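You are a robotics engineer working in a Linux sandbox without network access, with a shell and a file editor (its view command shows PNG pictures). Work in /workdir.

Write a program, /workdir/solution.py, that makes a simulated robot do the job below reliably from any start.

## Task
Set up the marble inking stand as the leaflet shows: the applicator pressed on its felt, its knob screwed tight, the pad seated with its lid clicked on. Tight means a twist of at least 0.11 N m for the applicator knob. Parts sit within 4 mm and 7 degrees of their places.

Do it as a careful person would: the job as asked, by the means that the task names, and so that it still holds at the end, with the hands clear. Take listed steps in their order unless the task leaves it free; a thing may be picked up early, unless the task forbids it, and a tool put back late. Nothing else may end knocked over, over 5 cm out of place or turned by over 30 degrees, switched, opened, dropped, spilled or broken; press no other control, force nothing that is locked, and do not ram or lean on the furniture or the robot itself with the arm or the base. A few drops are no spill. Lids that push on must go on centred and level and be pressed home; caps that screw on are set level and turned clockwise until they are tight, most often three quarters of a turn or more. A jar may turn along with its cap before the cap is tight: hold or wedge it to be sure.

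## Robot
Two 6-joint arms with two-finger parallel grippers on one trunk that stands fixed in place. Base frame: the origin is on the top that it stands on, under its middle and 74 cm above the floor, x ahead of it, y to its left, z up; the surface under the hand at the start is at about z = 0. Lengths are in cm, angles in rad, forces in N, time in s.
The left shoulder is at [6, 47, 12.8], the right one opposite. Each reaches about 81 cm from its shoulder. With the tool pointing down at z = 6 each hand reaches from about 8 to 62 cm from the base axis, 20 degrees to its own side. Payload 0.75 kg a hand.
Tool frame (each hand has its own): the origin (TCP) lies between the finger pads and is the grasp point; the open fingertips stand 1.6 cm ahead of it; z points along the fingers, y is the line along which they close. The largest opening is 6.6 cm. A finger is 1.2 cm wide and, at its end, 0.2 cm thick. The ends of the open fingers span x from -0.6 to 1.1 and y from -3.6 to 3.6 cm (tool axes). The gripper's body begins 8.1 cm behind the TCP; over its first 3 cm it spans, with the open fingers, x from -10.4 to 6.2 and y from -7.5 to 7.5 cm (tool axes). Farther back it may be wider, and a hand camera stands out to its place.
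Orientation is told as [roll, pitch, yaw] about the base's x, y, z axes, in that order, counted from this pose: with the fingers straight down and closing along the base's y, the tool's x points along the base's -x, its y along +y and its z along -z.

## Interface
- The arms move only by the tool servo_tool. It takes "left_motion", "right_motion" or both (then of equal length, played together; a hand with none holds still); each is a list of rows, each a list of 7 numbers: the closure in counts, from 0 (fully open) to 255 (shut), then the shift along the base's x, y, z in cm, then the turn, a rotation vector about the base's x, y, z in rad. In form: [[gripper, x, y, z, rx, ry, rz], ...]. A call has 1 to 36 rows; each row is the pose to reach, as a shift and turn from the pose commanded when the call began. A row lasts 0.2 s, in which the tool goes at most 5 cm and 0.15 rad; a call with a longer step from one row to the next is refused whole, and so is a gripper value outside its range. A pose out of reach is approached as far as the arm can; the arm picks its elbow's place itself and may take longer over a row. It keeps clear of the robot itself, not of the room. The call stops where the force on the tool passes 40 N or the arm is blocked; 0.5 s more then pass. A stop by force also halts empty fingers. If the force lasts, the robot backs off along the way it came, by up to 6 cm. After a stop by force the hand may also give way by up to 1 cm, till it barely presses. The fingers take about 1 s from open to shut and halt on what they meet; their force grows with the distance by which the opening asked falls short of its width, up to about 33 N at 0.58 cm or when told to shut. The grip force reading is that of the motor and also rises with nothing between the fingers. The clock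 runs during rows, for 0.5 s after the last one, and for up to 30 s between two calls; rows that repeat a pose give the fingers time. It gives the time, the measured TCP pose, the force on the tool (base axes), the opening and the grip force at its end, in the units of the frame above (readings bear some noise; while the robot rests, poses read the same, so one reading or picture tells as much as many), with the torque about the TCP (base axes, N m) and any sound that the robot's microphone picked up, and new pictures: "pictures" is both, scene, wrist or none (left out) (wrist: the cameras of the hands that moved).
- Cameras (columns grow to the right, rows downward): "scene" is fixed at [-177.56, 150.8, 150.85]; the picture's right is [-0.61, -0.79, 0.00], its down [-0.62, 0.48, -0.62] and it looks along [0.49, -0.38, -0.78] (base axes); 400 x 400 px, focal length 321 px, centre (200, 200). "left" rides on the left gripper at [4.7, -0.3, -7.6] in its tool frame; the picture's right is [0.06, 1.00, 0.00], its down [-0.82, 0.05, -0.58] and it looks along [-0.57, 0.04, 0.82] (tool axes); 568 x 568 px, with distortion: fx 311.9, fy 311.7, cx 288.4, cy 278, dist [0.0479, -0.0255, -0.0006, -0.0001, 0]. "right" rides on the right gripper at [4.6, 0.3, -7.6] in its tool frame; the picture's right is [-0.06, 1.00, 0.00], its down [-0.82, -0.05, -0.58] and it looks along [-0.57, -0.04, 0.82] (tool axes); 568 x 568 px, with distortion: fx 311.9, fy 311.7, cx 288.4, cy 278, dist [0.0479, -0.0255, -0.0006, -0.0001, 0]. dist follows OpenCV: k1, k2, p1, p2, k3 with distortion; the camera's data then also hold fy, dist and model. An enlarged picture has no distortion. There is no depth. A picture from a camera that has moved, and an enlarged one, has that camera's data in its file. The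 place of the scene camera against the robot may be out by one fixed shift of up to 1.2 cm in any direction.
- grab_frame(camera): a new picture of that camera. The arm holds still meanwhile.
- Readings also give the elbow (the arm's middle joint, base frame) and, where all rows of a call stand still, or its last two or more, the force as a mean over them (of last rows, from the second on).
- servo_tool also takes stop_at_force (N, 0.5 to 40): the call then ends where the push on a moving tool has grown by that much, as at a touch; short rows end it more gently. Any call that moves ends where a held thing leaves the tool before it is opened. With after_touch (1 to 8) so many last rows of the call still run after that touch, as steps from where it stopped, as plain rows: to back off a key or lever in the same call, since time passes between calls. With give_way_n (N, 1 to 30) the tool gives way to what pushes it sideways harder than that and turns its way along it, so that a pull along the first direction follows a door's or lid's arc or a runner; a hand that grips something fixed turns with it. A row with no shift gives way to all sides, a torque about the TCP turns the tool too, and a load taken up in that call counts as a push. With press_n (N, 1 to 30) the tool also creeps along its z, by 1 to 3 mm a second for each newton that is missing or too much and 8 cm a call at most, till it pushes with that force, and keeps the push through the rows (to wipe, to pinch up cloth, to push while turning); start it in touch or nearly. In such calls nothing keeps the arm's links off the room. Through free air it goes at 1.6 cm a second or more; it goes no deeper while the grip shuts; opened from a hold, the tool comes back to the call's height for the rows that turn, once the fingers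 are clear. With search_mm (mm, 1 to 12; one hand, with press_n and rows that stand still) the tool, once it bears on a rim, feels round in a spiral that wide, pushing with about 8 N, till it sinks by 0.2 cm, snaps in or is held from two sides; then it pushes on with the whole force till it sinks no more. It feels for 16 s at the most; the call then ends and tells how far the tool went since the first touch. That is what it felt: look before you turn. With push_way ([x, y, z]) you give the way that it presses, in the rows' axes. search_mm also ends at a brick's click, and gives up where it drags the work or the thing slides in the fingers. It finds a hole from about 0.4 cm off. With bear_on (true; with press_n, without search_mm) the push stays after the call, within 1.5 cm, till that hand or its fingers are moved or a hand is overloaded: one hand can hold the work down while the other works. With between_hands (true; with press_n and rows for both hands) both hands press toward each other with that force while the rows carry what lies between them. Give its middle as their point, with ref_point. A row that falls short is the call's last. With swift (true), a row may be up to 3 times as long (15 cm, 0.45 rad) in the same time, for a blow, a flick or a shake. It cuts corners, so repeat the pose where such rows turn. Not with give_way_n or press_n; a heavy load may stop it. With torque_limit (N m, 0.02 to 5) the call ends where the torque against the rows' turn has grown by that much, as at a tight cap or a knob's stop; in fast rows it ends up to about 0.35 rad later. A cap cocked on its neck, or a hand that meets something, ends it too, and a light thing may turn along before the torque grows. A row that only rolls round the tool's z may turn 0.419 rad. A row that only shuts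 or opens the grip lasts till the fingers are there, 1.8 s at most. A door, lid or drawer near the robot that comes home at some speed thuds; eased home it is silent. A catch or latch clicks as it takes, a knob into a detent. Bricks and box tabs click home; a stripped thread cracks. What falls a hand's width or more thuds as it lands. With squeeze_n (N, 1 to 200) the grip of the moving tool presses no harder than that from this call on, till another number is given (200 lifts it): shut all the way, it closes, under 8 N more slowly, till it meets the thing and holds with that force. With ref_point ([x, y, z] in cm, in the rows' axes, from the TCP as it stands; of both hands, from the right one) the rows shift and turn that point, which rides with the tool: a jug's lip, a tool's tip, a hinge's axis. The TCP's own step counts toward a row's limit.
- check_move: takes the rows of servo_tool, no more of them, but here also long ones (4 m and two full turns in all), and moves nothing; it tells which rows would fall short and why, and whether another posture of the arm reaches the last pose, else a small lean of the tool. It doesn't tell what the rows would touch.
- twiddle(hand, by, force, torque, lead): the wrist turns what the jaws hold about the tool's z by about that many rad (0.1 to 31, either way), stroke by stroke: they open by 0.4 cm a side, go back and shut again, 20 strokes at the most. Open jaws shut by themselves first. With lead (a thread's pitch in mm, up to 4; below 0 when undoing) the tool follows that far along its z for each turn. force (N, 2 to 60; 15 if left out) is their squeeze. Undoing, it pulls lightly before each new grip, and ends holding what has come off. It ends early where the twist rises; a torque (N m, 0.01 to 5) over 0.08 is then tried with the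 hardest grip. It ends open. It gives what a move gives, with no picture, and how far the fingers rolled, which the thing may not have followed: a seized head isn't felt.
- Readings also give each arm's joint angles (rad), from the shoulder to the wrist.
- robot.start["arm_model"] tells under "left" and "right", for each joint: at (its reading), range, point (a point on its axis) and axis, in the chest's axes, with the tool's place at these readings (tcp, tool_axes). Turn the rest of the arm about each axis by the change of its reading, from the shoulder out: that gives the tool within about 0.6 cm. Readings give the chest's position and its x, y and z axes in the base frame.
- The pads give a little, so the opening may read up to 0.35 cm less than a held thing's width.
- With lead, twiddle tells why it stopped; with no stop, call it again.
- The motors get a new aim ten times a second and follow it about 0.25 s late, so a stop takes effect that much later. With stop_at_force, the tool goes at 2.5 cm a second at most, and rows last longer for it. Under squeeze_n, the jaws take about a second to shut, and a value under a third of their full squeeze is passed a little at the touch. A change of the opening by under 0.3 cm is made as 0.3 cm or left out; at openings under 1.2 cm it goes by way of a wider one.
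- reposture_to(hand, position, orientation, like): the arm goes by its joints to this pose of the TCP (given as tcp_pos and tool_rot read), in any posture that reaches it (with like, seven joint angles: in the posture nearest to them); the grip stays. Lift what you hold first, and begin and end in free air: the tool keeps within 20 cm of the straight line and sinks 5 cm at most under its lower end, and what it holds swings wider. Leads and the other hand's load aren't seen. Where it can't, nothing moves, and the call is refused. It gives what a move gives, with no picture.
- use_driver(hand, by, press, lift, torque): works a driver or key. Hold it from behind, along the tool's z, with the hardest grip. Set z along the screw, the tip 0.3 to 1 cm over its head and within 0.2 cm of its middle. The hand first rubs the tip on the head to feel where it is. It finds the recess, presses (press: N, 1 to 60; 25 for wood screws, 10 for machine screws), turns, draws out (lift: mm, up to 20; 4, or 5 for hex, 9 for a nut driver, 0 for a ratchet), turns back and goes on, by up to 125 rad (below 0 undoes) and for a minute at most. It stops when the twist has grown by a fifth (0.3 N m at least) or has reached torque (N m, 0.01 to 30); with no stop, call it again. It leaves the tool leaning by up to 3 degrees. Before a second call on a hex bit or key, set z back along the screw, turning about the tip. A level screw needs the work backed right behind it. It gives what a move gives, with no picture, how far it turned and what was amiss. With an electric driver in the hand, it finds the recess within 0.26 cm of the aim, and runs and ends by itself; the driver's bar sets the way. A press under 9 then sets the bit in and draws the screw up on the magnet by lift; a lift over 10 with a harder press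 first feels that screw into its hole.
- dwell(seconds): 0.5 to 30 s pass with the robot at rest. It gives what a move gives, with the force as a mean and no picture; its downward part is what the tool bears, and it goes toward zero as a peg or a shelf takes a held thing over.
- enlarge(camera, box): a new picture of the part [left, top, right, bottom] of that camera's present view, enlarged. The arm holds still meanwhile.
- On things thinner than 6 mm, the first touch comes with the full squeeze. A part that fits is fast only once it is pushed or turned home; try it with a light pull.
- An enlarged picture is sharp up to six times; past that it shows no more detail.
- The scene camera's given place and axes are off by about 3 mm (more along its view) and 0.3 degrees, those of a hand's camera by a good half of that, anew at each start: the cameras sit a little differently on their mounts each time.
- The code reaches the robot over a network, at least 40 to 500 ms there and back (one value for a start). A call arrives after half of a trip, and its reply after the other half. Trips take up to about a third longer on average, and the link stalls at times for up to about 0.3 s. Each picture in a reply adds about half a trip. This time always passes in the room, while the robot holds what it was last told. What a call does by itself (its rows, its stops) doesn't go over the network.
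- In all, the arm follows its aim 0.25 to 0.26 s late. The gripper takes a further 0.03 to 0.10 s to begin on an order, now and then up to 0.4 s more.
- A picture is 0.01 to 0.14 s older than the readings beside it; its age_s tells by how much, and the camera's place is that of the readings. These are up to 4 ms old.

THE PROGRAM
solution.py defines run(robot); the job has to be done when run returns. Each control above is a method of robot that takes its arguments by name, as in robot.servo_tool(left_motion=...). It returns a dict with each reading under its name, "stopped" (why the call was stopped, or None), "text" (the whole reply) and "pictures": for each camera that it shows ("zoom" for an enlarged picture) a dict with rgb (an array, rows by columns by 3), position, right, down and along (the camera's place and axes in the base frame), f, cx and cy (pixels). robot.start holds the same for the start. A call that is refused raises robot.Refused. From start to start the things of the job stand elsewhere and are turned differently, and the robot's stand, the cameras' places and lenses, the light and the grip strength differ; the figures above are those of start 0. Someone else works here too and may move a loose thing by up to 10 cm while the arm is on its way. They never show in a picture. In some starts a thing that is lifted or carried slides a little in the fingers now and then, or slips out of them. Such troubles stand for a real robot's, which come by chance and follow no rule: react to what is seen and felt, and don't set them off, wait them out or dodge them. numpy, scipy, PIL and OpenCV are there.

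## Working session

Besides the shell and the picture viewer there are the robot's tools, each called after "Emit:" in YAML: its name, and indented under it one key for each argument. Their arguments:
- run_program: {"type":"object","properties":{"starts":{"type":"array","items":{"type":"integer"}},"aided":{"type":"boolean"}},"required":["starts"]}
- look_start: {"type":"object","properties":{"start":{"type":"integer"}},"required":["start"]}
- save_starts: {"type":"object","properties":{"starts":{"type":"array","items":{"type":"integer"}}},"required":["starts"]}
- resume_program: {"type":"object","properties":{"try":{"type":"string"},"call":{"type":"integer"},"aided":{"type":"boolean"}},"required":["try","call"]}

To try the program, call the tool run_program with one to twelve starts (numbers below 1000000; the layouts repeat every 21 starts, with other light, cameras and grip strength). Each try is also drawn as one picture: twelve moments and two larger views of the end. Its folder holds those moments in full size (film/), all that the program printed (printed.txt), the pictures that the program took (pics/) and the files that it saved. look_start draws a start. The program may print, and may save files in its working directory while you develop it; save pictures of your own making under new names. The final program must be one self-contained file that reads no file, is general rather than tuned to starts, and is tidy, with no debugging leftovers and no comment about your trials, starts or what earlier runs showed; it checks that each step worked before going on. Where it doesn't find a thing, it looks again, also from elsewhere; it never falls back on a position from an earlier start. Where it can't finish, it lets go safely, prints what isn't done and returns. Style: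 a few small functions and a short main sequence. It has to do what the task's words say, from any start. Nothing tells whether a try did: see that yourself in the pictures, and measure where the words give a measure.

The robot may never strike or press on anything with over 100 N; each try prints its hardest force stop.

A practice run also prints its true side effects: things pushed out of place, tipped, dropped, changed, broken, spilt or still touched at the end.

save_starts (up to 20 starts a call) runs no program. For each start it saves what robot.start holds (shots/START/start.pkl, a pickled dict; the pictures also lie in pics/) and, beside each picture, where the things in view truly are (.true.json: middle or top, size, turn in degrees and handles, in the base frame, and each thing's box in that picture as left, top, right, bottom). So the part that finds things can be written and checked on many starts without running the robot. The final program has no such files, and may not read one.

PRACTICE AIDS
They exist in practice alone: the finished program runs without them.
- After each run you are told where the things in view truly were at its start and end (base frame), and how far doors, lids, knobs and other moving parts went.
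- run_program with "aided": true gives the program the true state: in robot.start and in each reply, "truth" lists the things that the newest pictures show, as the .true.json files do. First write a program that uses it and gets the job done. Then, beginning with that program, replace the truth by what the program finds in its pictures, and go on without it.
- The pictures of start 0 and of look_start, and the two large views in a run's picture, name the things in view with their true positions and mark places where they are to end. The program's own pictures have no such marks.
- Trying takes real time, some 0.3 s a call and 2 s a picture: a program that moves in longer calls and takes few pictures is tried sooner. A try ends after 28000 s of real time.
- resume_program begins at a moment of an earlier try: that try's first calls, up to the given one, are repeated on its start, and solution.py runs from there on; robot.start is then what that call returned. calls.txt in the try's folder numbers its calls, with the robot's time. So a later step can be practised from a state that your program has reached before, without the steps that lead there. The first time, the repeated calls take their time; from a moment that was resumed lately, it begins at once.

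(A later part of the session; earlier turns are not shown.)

Emit:
run_program:
  starts: [447,468,453,454,455,456,457,458,459,460,489,470]
  aided: true

```text
start 447: the program ran to its end; ended at 1009 s after 424 calls; force stops 0; side effects: none; picture: runs/078_start447/film.png
truly, at the start (base frame, cm): marble inking stand middle [22.5, 5.4, 1.1], turned 21.0 degrees; applicator block middle [26.9, 28.5, 1.5], turned 77.0 degrees; solvent pad lid middle [28.0, -22.1, 1.2], turned 92.0 degrees; craft foil roll middle [68.0, -53.0, 7.5], turned 90.0 degrees; applicator parts board middle [12.4, 26.0, 0.8], turned -91.0 degrees; solvent pad board middle [15.8, -25.1, 0.4], turned -104.0 degrees
truly, at the end (base frame, cm): marble inking stand middle [22.5, 5.4, 1.1], turned 21.0 degrees; applicator block middle [18.1, 3.7, 3.2], turned 19.0 degrees; applicator knob middle [18.1, 3.7, 5.7], turned -115.0 degrees; solvent pad lid middle [25.8, 6.5, 3.5], turned -159.0 degrees; applicator parts board middle [12.4, 26.0, 0.8], turned -91.0 degrees; solvent pad board middle [15.8, -25.1, 0.4], turned -104.0 degrees
[77] block: the block has moved
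[358] lid: the lid did not go home
[424] The inking stand is set up.

start 468: the program ran to its end; ended at 958 s after 434 calls; force stops 0; side effects: none; picture: runs/078_start468/film.png
truly, at the start (base frame, cm): marble inking stand middle [22.5, 5.4, 1.1], turned 21.0 degrees; applicator block middle [26.9, 28.5, 1.5], turned 77.0 degrees; solvent pad lid middle [28.0, -22.1, 1.2], turned 92.0 degrees; craft foil roll middle [68.0, -53.0, 7.5], turned 90.0 degrees; applicator parts board middle [12.4, 26.0, 0.8], turned -91.0 degrees; solvent pad board middle [15.8, -25.1, 0.4], turned -104.0 degrees
truly, at the end (base frame, cm): marble inking stand middle [22.5, 5.7, 1.1], turned 21.0 degrees; applicator block middle [18.2, 4.0, 3.2], turned 20.0 degrees; applicator knob middle [18.2, 4.0, 5.7], turned -97.0 degrees; solvent pad lid middle [25.9, 7.1, 3.5], turned -159.0 degrees; applicator parts board middle [12.4, 26.0, 0.8], turned -91.0 degrees; solvent pad board middle [15.8, -25.1, 0.4], turned -104.0 degrees
[146] knob: the fingers missed
[169] knob: the knob is not to be found
[434] The inking stand is set up.

start 453: the program ran to its end; ended at 723 s after 307 calls; force stops 0; side effects: none; picture: runs/078_start453/film.png
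truly, at the start (base frame, cm): marble inking stand middle [16.8, -2.8, 1.1], turned -90.0 degrees; applicator block middle [22.9, 12.6, 1.5], turned -151.0 degrees; small solvent pad middle [21.9, -20.2, 1.2], turned 151.0 degrees; applicator knob middle [3.7, 29.2, 2.2], turned 169.0 degrees; solvent pad lid middle [-3.3, -21.9, 1.5], turned -19.0 degrees; craft foil roll middle [63.0, -58.0, 7.5], turned 90.0 degrees; applicator parts board middle [7.8, 19.9, 0.8], turned -95.0 degrees; inking leaflet middle [43.5, -4.7, 13.3], turned -99.0 degrees
truly, at the end (base frame, cm): marble inking stand middle [16.9, -2.7, 1.1], turned -90.0 degrees; applicator block middle [16.9, 2.0, 3.2], turned -92.0 degrees; small solvent pad middle [16.8, -6.3, 2.6], turned 90.0 degrees; applicator knob middle [16.9, 2.0, 5.7], turned -136.0 degrees; solvent pad lid middle [16.8, -6.3, 3.5], turned -90.0 degrees; applicator parts board middle [7.8, 19.9, 0.8], turned -95.0 degrees; solvent pad board middle [4.3, -26.6, 0.4], turned -92.0 degrees
[307] The inking stand is set up.

start 454: the program ran to its end; ended at 549 s after 214 calls; force stops 0; side effects: stand knob is still touched; picture: runs/078_start454/film.png
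truly, at the start (base frame, cm): marble inking stand middle [20.8, 3.2, 1.1], turned -145.0 degrees; applicator block middle [27.8, 26.3, 2.3], turned -62.0 degrees; small solvent pad middle [2.0, -28.2, 2.0], turned -117.0 degrees; solvent pad lid middle [20.6, -15.8, 1.2], turned -178.0 degrees; craft foil roll middle [68.0, -53.0, 7.5], turned 90.0 degrees; applicator parts board middle [19.4, 24.7, 0.8], turned -87.0 degrees; inking leaflet middle [48.4, 5.7, 13.3], turned -108.0 degrees; solvent pad board middle [9.4, -23.7, 0.4], turned -112.0 degrees
truly, at the end (base frame, cm): marble inking stand middle [20.8, 3.3, 1.1], turned -145.0 degrees; applicator block middle [24.7, 6.0, 3.2], turned -144.0 degrees; small solvent pad middle [2.0, -28.2, 2.0], turned -117.0 degrees; applicator knob middle [24.7, 6.0, 5.7], turned -149.0 degrees; solvent pad lid middle [20.6, -15.8, 1.2], turned -178.0 degrees; applicator parts board middle [19.4, 24.7, 0.8], turned -87.0 degrees; inking leaflet middle [48.4, 5.7, 13.3], turned -108.0 degrees; solvent pad board middle [9.4, -23.7, 0.4], turned -112.0 degrees
KeyboardInterrupt: slow simulator

start 455: the program ran to its end; ended at 757 s after 330 calls; force stops 0; side effects: none; picture: runs/078_start455/film.png
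truly, at the start (base frame, cm): marble inking stand middle [20.2, -1.1, 1.1], turned 3.0 degrees; applicator block middle [21.2, 17.3, 2.3], turned -122.0 degrees; small solvent pad middle [26.3, -35.9, 1.2], turned 78.0 degrees; solvent pad lid middle [2.1, -18.8, 1.1], turned 116.0 degrees; applicator parts board middle [14.8, 25.4, 0.8], turned -86.0 degrees; craft foil roll middle [68.0, -53.0, 7.5], turned 90.0 degrees; inking leaflet middle [49.2, 11.6, 13.3], turned -93.0 degrees; solvent pad board middle [13.6, -23.8, 0.4], turned -100.0 degrees; blank tag carton middle [67.0, 48.0, 3.0], turned -98.0 degrees
truly, at the end (base frame, cm): marble inking stand middle [20.2, -1.1, 1.1], turned 3.0 degrees; applicator block middle [15.5, -1.3, 3.2], turned 1.0 degrees; applicator knob middle [15.5, -1.3, 5.7], turned 48.0 degrees; solvent pad lid middle [23.8, -0.9, 3.5], turned -177.0 degrees; solvent pad board middle [13.6, -23.8, 0.4], turned -100.0 degrees; applicator parts board middle [14.8, 25.4, 0.8], turned -86.0 degrees
[49] knob: the knob has moved
[55] knob: the knob is not to be found
[330] The inking stand is set up.

start 456: the program ran to its end; ended at 723 s after 331 calls; force stops 0; side effects: none; picture: runs/078_start456/film.png
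truly, at the start (base frame, cm): marble inking stand middle [23.7, 0.4, 1.1], turned 84.0 degrees; applicator block middle [2.3, 22.2, 1.9], turned -17.0 degrees; small solvent pad middle [21.0, -26.0, 2.0], turned 179.0 degrees; solvent pad lid middle [23.9, -17.4, 1.3], turned -176.0 degrees; craft foil roll middle [68.0, -53.0, 7.5], turned 90.0 degrees; applicator parts board middle [15.1, 24.2, 0.8], turned -111.0 degrees; inking leaflet middle [46.2, 7.5, 13.3], turned -87.0 degrees; solvent pad board middle [14.3, -24.7, 0.4], turned -112.0 degrees; blank tag carton middle [67.0, 48.0, 3.0], turned -98.0 degrees
truly, at the end (base frame, cm): marble inking stand middle [23.7, 0.4, 1.1], turned 84.0 degrees; applicator block middle [23.2, -4.2, 3.2], turned -98.0 degrees; applicator knob middle [23.2, -4.2, 5.7], turned -89.0 degrees; solvent pad lid middle [24.1, 4.0, 3.5], turned -96.0 degrees; applicator parts board middle [15.1, 24.2, 0.8], turned -111.0 degrees; solvent pad board middle [14.2, -24.7, 0.4], turned -112.0 degrees
[243] pad: the right arm was stopped: stopped in row 27 (right hand): the held thing left the tool; the commanded pose is now the measured one
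[331] The inking stand is set up.

start 457: the program ran to its end; ended at 867 s after 391 calls; force stops 0; side effects: none; picture: runs/078_start457/film.png
truly, at the start (base frame, cm): marble inking stand middle [22.3, -1.0, 1.1], turned 42.0 degrees; small solvent pad middle [2.4, -28.2, 1.2], turned -9.0 degrees; solvent pad lid middle [27.0, -19.0, 1.5], turned 28.0 degrees; craft foil roll middle [68.0, -53.0, 7.5], turned 90.0 degrees; applicator parts board middle [10.5, 25.9, 0.8], turned -96.0 degrees; solvent pad board middle [18.4, -23.9, 0.4], turned -96.0 degrees; inking leaflet middle [48.4, -4.6, 13.3], turned -79.0 degrees
truly, at the end (base frame, cm): marble inking stand middle [22.3, -0.9, 1.1], turned 42.0 degrees; applicator block middle [18.8, -4.0, 3.2], turned -140.0 degrees; small solvent pad middle [24.9, 1.5, 2.6], turned 42.0 degrees; applicator knob middle [18.8, -4.0, 5.7], turned -40.0 degrees; solvent pad lid middle [24.9, 1.5, 3.5], turned 42.0 degrees; applicator parts board middle [10.6, 25.9, 0.8], turned -96.0 degrees; solvent pad board middle [18.4, -23.9, 0.4], turned -96.0 degrees
[53] knob: the knob has moved
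[310] pad: the pad has slipped in the fingers
[391] The inking stand is set up.

start 458: the program ran to its end; ended at 747 s after 309 calls; force stops 0; side effects: none; picture: runs/078_start458/film.png
truly, at the start (base frame, cm): marble inking stand middle [18.3, -0.7, 1.1], turned -120.0 degrees; applicator block middle [4.2, 13.2, 1.5], turned -72.0 degrees; small solvent pad middle [3.9, -19.1, 1.7], turned 17.0 degrees; applicator knob middle [19.4, 27.2, 2.2], turned 121.0 degrees; craft foil roll middle [68.0, -53.0, 7.5], turned 90.0 degrees; applicator parts board middle [15.0, 26.5, 0.8], turned -90.0 degrees; solvent pad board middle [14.4, -23.6, 0.4], turned -97.0 degrees
truly, at the end (base frame, cm): marble inking stand middle [18.3, -0.8, 1.1], turned -120.0 degrees; applicator block middle [20.6, 3.3, 3.2], turned 58.0 degrees; small solvent pad middle [16.4, -3.9, 2.6], turned 60.0 degrees; applicator knob middle [20.6, 3.3, 5.7], turned -125.0 degrees; solvent pad lid middle [16.4, -3.9, 3.5], turned 60.0 degrees; solvent pad board middle [14.4, -23.6, 0.4], turned -97.0 degrees; applicator parts board middle [15.0, 26.5, 0.8], turned -90.0 degrees
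[309] The inking stand is set up.

start 459: the program ran to its end; ended at 740 s after 357 calls; force stops 0; side effects: none; picture: runs/078_start459/film.png
truly, at the start (base frame, cm): marble inking stand middle [18.8, 0.1, 1.1], turned 41.0 degrees; white blending felt middle [14.4, 22.1, 1.8], turned -92.0 degrees; applicator block middle [1.5, 26.0, 1.5], turned 71.0 degrees; small solvent pad middle [10.6, -19.6, 2.0], turned 18.0 degrees; applicator knob middle [15.4, 35.8, 2.2], turned 49.0 degrees; solvent pad lid middle [28.1, -15.6, 0.7], turned 131.0 degrees; inking leaflet middle [47.2, 2.2, 13.3], turned -92.0 degrees; applicator parts board middle [18.7, 26.4, 0.8], turned -92.0 degrees; solvent pad board middle [17.8, -24.8, 0.4], turned -62.0 degrees
truly, at the end (base frame, cm): marble inking stand middle [18.8, 0.0, 1.1], turned 41.0 degrees; white blending felt middle [15.4, -3.0, 1.6], turned 39.0 degrees; applicator block middle [15.3, -3.0, 3.2], turned -141.0 degrees; small solvent pad middle [21.5, 2.5, 2.6], turned -139.0 degrees; applicator knob middle [15.3, -3.0, 5.7], turned -35.0 degrees; solvent pad lid middle [21.5, 2.5, 3.5], turned -139.0 degrees; applicator parts board middle [18.7, 26.4, 0.8], turned -92.0 degrees; solvent pad board middle [17.8, -24.8, 0.4], turned -62.0 degrees
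[357] The inking stand is set up.

start 460: the program ran to its end; ended at 719 s after 311 calls; force stops 0; side effects: none; picture: runs/078_start460/film.png
truly, at the start (base frame, cm): marble inking stand middle [21.8, 2.6, 1.1], turned -115.0 degrees; applicator block middle [4.1, 13.4, 1.9], turned -58.0 degrees; small solvent pad middle [27.2, -13.6, 1.2], turned -119.0 degrees; solvent pad lid middle [16.9, -21.3, 1.5], turned 159.0 degrees; craft foil roll middle [68.0, -53.0, 7.5], turned 90.0 degrees; inking leaflet middle [47.0, 10.5, 13.3], turned -95.0 degrees; applicator parts board middle [13.5, 25.6, 0.8], turned -89.0 degrees; solvent pad board middle [15.2, -24.9, 0.4], turned -120.0 degrees; blank tag carton middle [67.0, 48.0, 3.0], turned -98.0 degrees
truly, at the end (base frame, cm): marble inking stand middle [21.8, 2.5, 1.1], turned -115.0 degrees; applicator block middle [23.7, 6.8, 3.2], turned 63.0 degrees; small solvent pad middle [20.2, -0.8, 2.6], turned -115.0 degrees; applicator knob middle [23.7, 6.8, 5.7], turned -45.0 degrees; solvent pad lid middle [20.2, -0.8, 3.5], turned -115.0 degrees; solvent pad board middle [15.2, -24.9, 0.4], turned -120.0 degrees; applicator parts board middle [13.6, 25.6, 0.8], turned -89.0 degrees
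[311] The inking stand is set up.

start 489: the program ran to its end; ended at 721 s after 335 calls; force stops 0; side effects: none; picture: runs/078_start489/film.png
truly, at the start (base frame, cm): marble inking stand middle [22.5, 5.4, 1.1], turned 21.0 degrees; applicator block middle [26.9, 28.5, 1.5], turned 77.0 degrees; small solvent pad middle [7.1, -15.4, 1.7], turned 97.0 degrees; solvent pad lid middle [28.0, -22.1, 1.2], turned 92.0 degrees; craft foil roll middle [68.0, -53.0, 7.5], turned 90.0 degrees; applicator parts board middle [12.4, 26.0, 0.8], turned -91.0 degrees; solvent pad board middle [15.8, -25.1, 0.4], turned -104.0 degrees; inking leaflet middle [49.2, 6.3, 13.3], turned -98.0 degrees; blank tag carton middle [67.0, 48.0, 3.0], turned -98.0 degrees
truly, at the end (base frame, cm): marble inking stand middle [22.5, 5.4, 1.1], turned 21.0 degrees; applicator block middle [18.0, 3.7, 3.2], turned 19.0 degrees; small solvent pad middle [25.9, 6.6, 2.6], turned 21.0 degrees; applicator knob middle [18.0, 3.7, 5.7], turned -84.0 degrees; solvent pad lid middle [25.9, 6.6, 3.5], turned -159.0 degrees; applicator parts board middle [12.4, 26.0, 0.8], turned -91.0 degrees; solvent pad board middle [15.8, -25.1, 0.4], turned -104.0 degrees
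[48] knob: the knob has moved
[335] The inking stand is set up.

start 470: the program ran to its end; ended at 657 s after 305 calls; force stops 0; side effects: none; picture: runs/078_start470/film.png
truly, at the start (base frame, cm): marble inking stand middle [18.8, 4.7, 1.1], turned -14.0 degrees; applicator block middle [17.3, 26.2, 2.3], turned -62.0 degrees; small solvent pad middle [17.2, -18.1, 2.0], turned 56.0 degrees; solvent pad lid middle [4.2, -18.6, 1.1], turned 132.0 degrees; craft foil roll middle [68.0, -53.0, 7.5], turned 90.0 degrees; applicator parts board middle [13.2, 26.1, 0.8], turned -78.0 degrees; solvent pad board middle [18.1, -19.1, 0.4], turned -59.0 degrees; inking leaflet middle [47.4, 1.0, 13.3], turned -100.0 degrees; blank tag carton middle [67.0, 48.0, 3.0], turned -98.0 degrees
truly, at the end (base frame, cm): marble inking stand middle [18.8, 4.7, 1.1], turned -14.0 degrees; applicator block middle [14.3, 5.8, 3.2], turned -16.0 degrees; applicator knob middle [14.3, 5.8, 5.7], turned -52.0 degrees; solvent pad lid middle [22.3, 3.8, 3.5], turned 166.0 degrees; applicator parts board middle [13.2, 26.1, 0.8], turned -78.0 degrees; solvent pad board middle [18.1, -19.1, 0.4], turned -59.0 degrees
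[305] The inking stand is set up.
```

```bash
cd /workdir; ls; wc -l src/*.py; ls runs | tail -5
```

```text
dev
old
pics
runs
shots
solution.py
src
start0
   56 src/10_geometry.py
   68 src/20_shapes.py
  255 src/30_vision.py
  206 src/40_arm.py
  156 src/50_find.py
  276 src/60_handle.py
  196 src/70_knob.py
   70 src/80_job.py
 1283 total
078_start459
078_start460
078_start468
078_start470
078_start489
```

```bash
cd /workdir; cat src/10_geometry.py src/20_shapes.py src/30_vision.py
```

```text
import math
from contextlib import suppress
from dataclasses import dataclass, field, replace
from itertools import groupby, product

import cv2
import numpy as np
from scipy.ndimage import gaussian_filter, maximum_filter1d
from scipy.spatial.distance import cdist
from scipy.spatial.transform import Rotation

UP = np.array([0.0, 0.0, 1.0])


# ---------------------------------------------------------------- poses (4 x 4, cm and rad)

def shift(x=0.0, y=0.0, z=0.0):
    pose = np.eye(4)
    pose[:3, 3] = x, y, z
    return pose


def turn(x=0.0, y=0.0, z=0.0):
    pose = np.eye(4)
    pose[:3, :3] = Rotation.from_rotvec([x, y, z]).as_matrix()
    return pose


def offset(step):
    return shift(*step[:3]) @ turn(*step[3:])


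def as_step(pose):
    return np.r_[pose[:3, 3], Rotation.from_matrix(pose[:3, :3]).as_rotvec()]


def between(a, b):
    """Pose b in the frame of pose a."""
    return np.linalg.inv(a) @ b


def place(pose, points):
    return np.asarray(points, float) @ pose[:3, :3].T + pose[:3, 3]


def heading(pose):
    return math.atan2(pose[1, 0], pose[0, 0])


def lean(pose):
    return math.acos(np.clip(pose[2, 2], -1, 1))


DOWN = turn(y=math.pi)
HALF_TURN = turn(z=math.pi)



# ---------------------------------------------------------------- the things, as convex pieces

# Weights on log R, G, B that make a piece stand out from the table.
WHITE, DARK, WOOD, STEEL = (0, 0.2, 0.8), (-0.3, -0.7, 0), (2.2, -2.4, 0), (-1.5, 0, 1.5)
EITHER = (0.3, 0.7, 0)    # lighter or darker, as the light falls


def slab(length, width, low, high, x=0.0, bevel=0.0):
    corners = np.array(list(product((-1, 1), repeat=3)), float)
    half = np.array([length, width, high - low]) / 2 - bevel
    rounding = np.array([d for d in product((0, 1), repeat=3) if any(d)], float)
    rounding *= bevel / np.linalg.norm(rounding, axis=1, keepdims=True)
    return (corners[:, None] * (half + rounding)).reshape(-1, 3) + [x, 0, (low + high) / 2]


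def turned(*profile):
    angles = np.linspace(0, 2 * math.pi, 40, endpoint=False)
    return np.array([[r * math.cos(a), r * math.sin(a), z] for r, z in profile for a in angles])


@dataclass(frozen=True)
class Shape:
    """Solid pieces that give the outline, marks on top of them, and veils that hide it; z = 0 is the underside."""
    name: str
    tone: tuple
    size: tuple
    pieces: list = field(compare=False)
    marks: list = field(compare=False, default_factory=list)
    veils: list = field(compare=False, default_factory=list)

    @property
    def points(self):
        return np.vstack(self.pieces + [cloud for cloud, _ in self.marks])


STAND_TOP, POCKET_FLOOR, SMALL_POCKET, LARGE_POCKET = 2.1, 1.45, -4.7, 3.6
BLOCK_TOP, STUD_TOP, PAD_SHOULDER, LID_TOP = 2.0, 2.95, 1.4, 1.3
KNOB_MIDDLE, KNOB_HEAD, KNOB_TOP = 2.1, 2.7, 3.8

STAND = Shape("stand", WHITE, (17.6, 9.6, STAND_TOP),
              [np.vstack([turned((0.8, STAND_TOP)) + [8 * a, 4 * b, 0] for a in (-1, 1) for b in (-1, 1)])],
              [(slab(5.76, 3.76, STAND_TOP, STAND_TOP, SMALL_POCKET), DARK),
               (slab(7.76, 5.36, STAND_TOP, STAND_TOP, LARGE_POCKET), DARK)])
FELT = Shape("felt", WHITE, (5.4, 3.4, 0.3), [slab(5.4, 3.4, 0, 0.3, bevel=0.1)])
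BLOCK = Shape("block", WOOD, (5.6, 3.6, BLOCK_TOP), [slab(5.6, 3.6, 0, BLOCK_TOP, bevel=0.08)],
              [(turned((0.3, BLOCK_TOP), (0.3, STUD_TOP)), STEEL)])
PAD = Shape("pad", DARK, (7.6, 5.2, 2.3),
            [slab(7.6, 5.2, 0, PAD_SHOULDER, bevel=0.21), slab(6.9, 4.5, 1, 1.9, bevel=0.12),
             slab(6.18, 3.78, 1, 2.3, bevel=0.1)],
            [(slab(6.18, 3.78, 1.8, 2.3, bevel=0.1), EITHER)])
LID = Shape("lid", DARK, (7.6, 5.2, LID_TOP), [slab(7.6, 5.2, 0, LID_TOP, bevel=0.04)],
            [(slab(5.3, 4.25, LID_TOP, LID_TOP, 0.67), WHITE)])
KNOB = Shape("knob", WOOD, (3.5, 2.7, 2.8),
             [turned((0.98, 0), (1.0, 0.3), (0.77, 0.8)), turned((0.77, 0.8), (0.77, 1.38)),
              turned((0.77, 1.38), (1.09, 1.75), (1.3, 2.07), (1.39, 2.45), (1.4, 2.7), (1.36, 3.1), (1.2, 3.5),
                     (0.95, KNOB_TOP))])
ON_ITS_SIDE = shift(z=1.4) @ turn(y=1.46) @ shift(z=-KNOB_MIDDLE)
ON_ITS_HEAD = shift(z=KNOB_TOP) @ turn(y=math.pi)
STRAY_FELT = replace(FELT, veils=[slab(7, 5, 0, 0.3)])
BLOCK_UNDER_KNOB = replace(BLOCK, marks=[], veils=[turned((1.1, BLOCK_TOP), (1.6, 4.5), (1.6, 6.4))])


def finger(width, side):
    """Tip corners (near and far from the camera) and a point up each of their edges, in the tool frame."""
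    points = np.array([[0.94, 0, 1.58], [-0.11, 0, 1.58], [1.57, 2.3, -2.4], [-1.81, 0.47, -2.97]])
    return (points + [0, width / 2, 0]) * [1, side, 1]

# ---------------------------------------------------------------- seeing

def camera_pose(shot):
    pose = shift(*shot["position"])
    pose[:3, :3] = Rotation.from_matrix(np.array([shot["right"], shot["down"], shot["along"]]).T).as_matrix()
    return pose


class Picture:
    """An undistorted hand picture, the poses of its tool and camera, and the pixels that the fingers hide."""

    def __init__(self, shot, tool, camera, width, table):
        self.lens = np.array([[shot["f"], 0, shot["cx"]], [0, shot.get("fy", shot["f"]), shot["cy"]], [0, 0, 1]])
        size = shot["rgb"].shape[1::-1]
        maps = cv2.initUndistortRectifyMap(self.lens, np.array(shot.get("dist", [0.0] * 5)), None, self.lens,
                                           size, cv2.CV_32FC1)
        self.rgb = cv2.remap(shot["rgb"], *maps, cv2.INTER_CUBIC, borderMode=cv2.BORDER_REPLICATE)
        self.smooth = cv2.GaussianBlur(self.rgb.astype(np.float32), (0, 0), 0.7) + 20
        self.log = np.log(self.smooth)
        self.tool, self.camera = tool, camera
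        self.border = (np.minimum(*maps) < 2) | (maps[0] > size[0] - 3) | (maps[1] > size[1] - 3)
        self.hidden = self.border | self.mask([self.finger_outline(width, side) for side in (-1, 1)], 4)
        warm = self.log[~self.hidden & (self.log[..., 0] - self.log[..., 2] > 0.3)]
        self.table = np.median(warm, axis=0) if table is None else table

    def pixels(self, points):
        seen = (points - self.camera[:3, 3]) @ self.camera[:3, :3] @ self.lens.T
        return seen[..., :2] / np.maximum(seen[..., 2:], 0.3)

    def finger_outline(self, width, side):
        near, far, outer, inner = self.pixels(place(self.tool, finger(width, side)))
        return np.array([outer, near, far, far + 9 * (inner - far), outer + [side * 900, 900], outer + [side * 900, -20]])

    def mask(self, polygons, margin):
        mask = np.zeros(self.rgb.shape[:2], np.uint8)
        for polygon in polygons:
            cv2.fillPoly(mask, [np.round(polygon).astype(np.int32)], 1)
        return cv2.dilate(mask, np.ones((2 * margin + 1,) * 2, np.uint8)) > 0

    def hull(self, points):
        return cv2.convexHull(self.pixels(points).astype(np.float32))[:, 0]

    def inside(self, points):
        """Log colours, less the table's, of the pixels in view within the outline of some points."""
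        return self.log[self.mask([self.hull(points)], 0) & ~self.hidden] - self.table

    def covered(self, things, margin=4):
        clouds = [place(pose, piece) for shape, pose in things for piece in shape.pieces + shape.veils]
        return self.mask([self.hull(cloud) for cloud in clouds], margin)


def lookup(image, pixels, outside=0):
    pixels = pixels.astype(np.float32)
    flat = pixels.reshape(len(pixels), -1, 2)
    values = cv2.remap(image, flat[..., 0], flat[..., 1], cv2.INTER_LINEAR, borderValue=(outside,) * 3)
    return values.reshape(pixels.shape[:-1] + image.shape[2:])


def outline(picture, shape, pose):
    """Points (own frame) along a shape's outline and marks, with outward pixel normals and tones."""
    hulls = [picture.hull(place(pose, piece)) for piece in shape.pieces + shape.veils]
    found = []
    for index, (cloud, tone) in enumerate([(piece, shape.tone) for piece in shape.pieces] + shape.marks):
        pixels = picture.pixels(place(pose, cloud))
        ring = cv2.convexHull(pixels.astype(np.float32), returnPoints=False)[:, 0]
        sides = pixels[np.roll(ring, -1)] - pixels[ring]
        lengths = np.linalg.norm(sides, axis=1)
        ends = np.cumsum(lengths)
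        along = np.arange(1, ends[-1], max(2.5, ends[-1] / 110))
        k = np.searchsorted(ends, along)
        back = ((ends[k] - along) / lengths[k])[:, None]
        points = cloud[ring[k]] * back + cloud[np.roll(ring, -1)[k]] * (1 - back)
        normals = sides[k][:, ::-1] * [1, -1] / lengths[k, None]
        keep = np.ones(len(points), bool)
        for other, hull in enumerate(hulls):
            if other != index < len(hulls) or shape.pieces[other][:, 2].max() > cloud[:, 2].max():
                probes = picture.pixels(place(pose, points)) + normals
                keep &= [cv2.pointPolygonTest(hull, tuple(p), False) < 0 for p in probes]
        found.append((points[keep], normals[keep], np.tile(tone, (keep.sum(), 1))))
    return [np.vstack(column) for column in zip(*found)]


def edge_profiles(picture, pixels, normals, tones, hidden, reach):
    """How sharply the tone falls outward, at each half pixel within reach of the expected edge."""
    steps = np.arange(-reach - 1, reach + 1.1, 0.5)
    lines = pixels[:, None] + steps[:, None] * normals[:, None]
    beside = normals[:, None, ::-1] * [1, -1]
    level = sum(lookup(picture.smooth, lines + k * beside, outside=20) for k in (-2, -1, 0, 1, 2))
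    fall = ((level[:, :-4] - level[:, 4:]) / maximum_filter1d(level, 17, axis=1)[:, 2:-2] @ tones[:, :, None])[..., 0]
    fall = np.maximum(fall, -fall * (tones == EITHER).all(axis=1, keepdims=True))
    blind = lookup(hidden, lines, outside=1) > 0
    return fall * ~(blind[:, :-4] | blind[:, 4:]), ~blind[:, 2:-2]


def search(profiles, slopes, centre, spread):
    """The pose step, drawn about centre, that puts the outline on the strongest edges."""
    random = np.random.default_rng(0)
    rows, middle = np.arange(len(profiles)), profiles.shape[1] // 2
    profiles = profiles / (profiles.max(axis=1, keepdims=True) + 0.08)
    mean, scatter = np.zeros(6), np.diag(spread ** 2)
    for blur in middle / 14 * 0.68 ** np.arange(7):
        soft = cv2.dilate(profiles, np.ones((1, 2 * round(blur) + 1), np.uint8))
        soft = np.pad(cv2.GaussianBlur(soft, (0, 0), blur + 0.5, sigmaY=0.01), ((0, 0), (1, 1)))
        steps = random.multivariate_normal(mean, scatter, 1500)
        columns = np.clip(np.round(2 * steps @ slopes.T).astype(int) + middle + 1, 0, 2 * middle + 2)
        score = soft[rows, columns].mean(axis=1) - 0.004 * (((steps - centre) / spread) ** 2).sum(axis=1)
        best = steps[np.argsort(score)[-40:]]
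        mean, scatter = best.mean(axis=0), 1.5 * np.cov(best.T)
    return best[-1]


def nearest_edges(profiles):
    """Distance to each profile's main peak, favouring near ones, and that peak's height."""
    steps = (np.arange(profiles.shape[1]) - profiles.shape[1] // 2) / 2
    k = 1 + np.argmax((profiles * np.exp(-0.5 * (steps / (0.8 * steps[-1])) ** 2))[:, 1:-1], axis=1)
    low, top, high = (profiles[np.arange(len(k)), k + d] for d in (-1, 0, 1))
    return steps[k] + np.clip(0.25 * (low - high) / np.minimum(low - 2 * top + high, -1e-6), -1, 1), top


@dataclass
class Fit:
    pose: np.ndarray
    support: float = 0.0
    shown: float = 0.0


def fit(picture, shape, guess, spread, behind=()):
    """Fit a shape's pose to the picture's edges; spread is the guess's uncertainty in the shape's own axes."""
    spread = np.array(spread, float)
    hidden = (picture.hidden | picture.covered(behind)).astype(np.float32)
    pose = guess
    for wide, reach in ((1, 40), (0.4, 14), (0, 4), (0, 3), (0, 3), (0, 3)):
        points, normals, tones = outline(picture, shape, pose)
        pixels = picture.pixels(place(pose, points))
        slopes = np.stack([((picture.pixels(place(pose @ offset(1e-4 * axis), points)) - pixels) * normals).sum(axis=1)
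                           for axis in np.eye(6)], axis=1) / 1e-4
        pull = as_step(between(pose, guess))
        if wide:
            reach = int(np.clip(3 * wide * np.linalg.norm(slopes * spread, axis=1).mean(), 5, reach))
        profiles, clear = edge_profiles(picture, pixels, normals, tones, hidden, reach)
        shown = clear[:, 2 * reach - 3:2 * reach + 4].all(axis=1)
        if shown.sum() < 15:
            return Fit(guess)
        if wide:
            pose = pose @ offset(search(profiles[shown], slopes[shown], pull, spread))
            continue
        misses, heights = nearest_edges(profiles)
        step = np.zeros(6)
        for _ in range(5):
            weights = shown * np.minimum(heights / 0.1, 1) ** 2 / (1 + ((misses - slopes @ step) / 0.7) ** 2) ** 2
            step = np.linalg.solve(slopes.T * weights @ slopes + np.diag(spread ** -2),
                                   slopes.T @ (weights * misses) + pull / spread ** 2)
        pose = pose @ offset(step)
    return Fit(pose, ((np.abs(misses) < 1.2) & (heights > 0.05))[shown].mean(), shown.mean())


CELL, TURNS = 0.35, 36


def plan_edges(shape):
    """Points on the rectangles that a shape shows from above: x, y, outward direction (in steps) and tone."""
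    rectangles = [(shape.size[0] + 0.2, shape.size[1] + 0.2, 0, shape.tone)]
    rectangles += [(*np.ptp(cloud, axis=0)[:2], cloud[:, 0].mean(), tone) for cloud, tone in shape.marks
                   if tone not in (STEEL, EITHER)]
    for length, width, x, tone in rectangles:
        for quarter, (out, across) in enumerate([(length, width), (width, length)] * 2):
            for along in np.linspace(-0.4, 0.4, max(3, round(across / 1.1))):
                point = complex(out / 2, along * across) * 1j ** quarter + x
                yield point, quarter * TURNS // 4, tone


def spot(picture, shape, grid, allowed):
    """Score and flat pose of the best match of a shape's rectangles on a level grid of points."""
    pixels = picture.pixels(grid)
    view = lookup(cv2.GaussianBlur(picture.log, (0, 0), 0.6), pixels) - picture.table
    blind = cv2.dilate(lookup(picture.hidden.astype(np.float32), pixels, 1), np.ones((5, 5), np.uint8)) > 0
    edges, margin = list(plan_edges(shape)), 32
    directions = np.exp(2j * np.pi * np.arange(TURNS) / TURNS)
    falls = {}
    for tone in {tone for _, _, tone in edges}:
        level = view @ np.float32(tone)
        dx, dy = np.gradient(cv2.GaussianBlur(np.maximum(level, 0) if tone == shape.tone else level, (0, 0), 1))
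        steep = np.hypot(dx, dy) + 1e-6
        for k, way in enumerate(directions):
            fall = np.maximum(-(dx * way.real + dy * way.imag) / steep, 0) ** 3 * steep / (steep + 0.025) * ~blind
            fall = cv2.dilate(fall.astype(np.float32), np.ones((3, 3), np.uint8))
            falls[tone, k] = np.pad(np.where(blind, 0.3, fall), margin)
    scores = np.zeros((TURNS, *blind.shape), np.float32)
    for (k, way), (point, outward, tone) in product(enumerate(directions), edges):
        i, j = margin + round((point * way).real / CELL), margin + round((point * way).imag / CELL)
        scores[k] += falls[tone, (k + outward) % TURNS][i:i + blind.shape[0], j:j + blind.shape[1]] / len(edges)
    scores = gaussian_filter(scores, (0.7, 1, 1), mode="wrap") * allowed
    k, i, j = np.unravel_index(scores.argmax(), scores.shape)
    return float(scores[k, i, j]), shift(*grid[i, j]) @ turn(z=2 * math.pi * k / TURNS)


def level_grid(middle, reach):
    xs, ys = (np.arange(m - r, m + r, CELL) for m, r in zip(middle, reach))
    return np.stack(np.meshgrid(xs, ys, [middle[2]], indexing="ij"), axis=-1)[:, :, 0]


def fills(picture, shape, pose):
    """Whether the inside of a part's fitted outline has the tone that it should."""
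    core, tone = shape.marks[0] if shape is LID else (np.vstack(shape.pieces), shape.tone)
    colours = picture.inside(place(pose, (core + core.mean(axis=0)) / 2))
    return colours.size and np.median(colours @ tone) > (-0.3 if shape is LID else 0.05)


def right_end_up(picture, pose):
    """Whether a standing knob shows the dark dot of its hole just if the pose has it on its head."""
    on_its_head = pose[2, 2] < 0
    colours = picture.inside(place(pose, turned((0.75, 0 if on_its_head else KNOB_TOP))))
    return colours.size and on_its_head == (np.ptp(np.percentile(colours[:, 0], [5, 50])) > 0.55)


def find(picture, shape, near, reach, avoid=()):
    """Fits of a shape within reach of a point, away from the points to avoid; steep poses are tried last."""
    loose = (0.5, 0.5, 1.0, 0.2, 0.2, 0.1)
    spread = (0.5, 0.5, 1.0, 0.07, 0.07, 0.1) if shape in (STAND, FELT) else loose
    starts = [np.eye(4), HALF_TURN] if shape in (STAND, LID) else [np.eye(4)]
    if shape is KNOB:
        spread = (1.0, 0.5, 0.5, 0.15, 0.15, 1e-3)
        starts = [ON_ITS_SIDE, HALF_TURN @ ON_ITS_SIDE, np.eye(4), ON_ITS_HEAD]
    flats = []
    for height in (0.3, 1.8, 3.3):
        grid = level_grid((*near[:2], height), (reach + shape.size[0] / 2 + 1,) * 2)
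        allowed = np.linalg.norm(grid[..., :2] - near[:2], axis=-1) < reach
        for point in avoid:
            allowed &= np.linalg.norm(grid[..., :2] - point[:2], axis=-1) > 3.5
        score, flat = spot(picture, shape, grid, allowed)
        top = shape.size[2] * (1 if shape in (STAND, LID) else 0.5)
        flats += [flat @ shift(z=-top) @ start for start in starts if score > 0.4]
    fits = [fit(picture, shape, flat, spread) for flat in flats]
    if shape not in (STAND, KNOB) and best_fit(fits).support < 0.8:
        fits += [fit(picture, shape, flat @ turn(*tilt), loose) for flat in flats
                 for tilt in ((0.6, 0), (-0.6, 0), (0, 0.35), (0, -0.35))]
    for seen in fits:
        if shape is KNOB and lean(seen.pose) < 0.6:
            seen.support -= 0.1    # the head of a lying knob looks much like a standing knob
    return fits


def best_fit(fits):
    return max(fits, key=lambda seen: seen.support * seen.shown, default=Fit(np.eye(4)))


def refit(picture, shape, guess, spread, behind=()):
    """Fit about a guess; if that is poor, also about guesses moved across the view."""
    fits = [fit(picture, shape, guess, spread, behind)]
    if fits[0].support < 0.75:
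        steps = [picture.camera[:3, :2] @ step for step in product((-1.5, 0, 1.5), repeat=2) if any(step)]
        fits += [fit(picture, shape, shift(*step) @ guess, np.maximum(spread, (0.5, 0.5, 0.5, 0, 0, 0)), behind)
                 for step in steps]
    return best_fit(fits)
```

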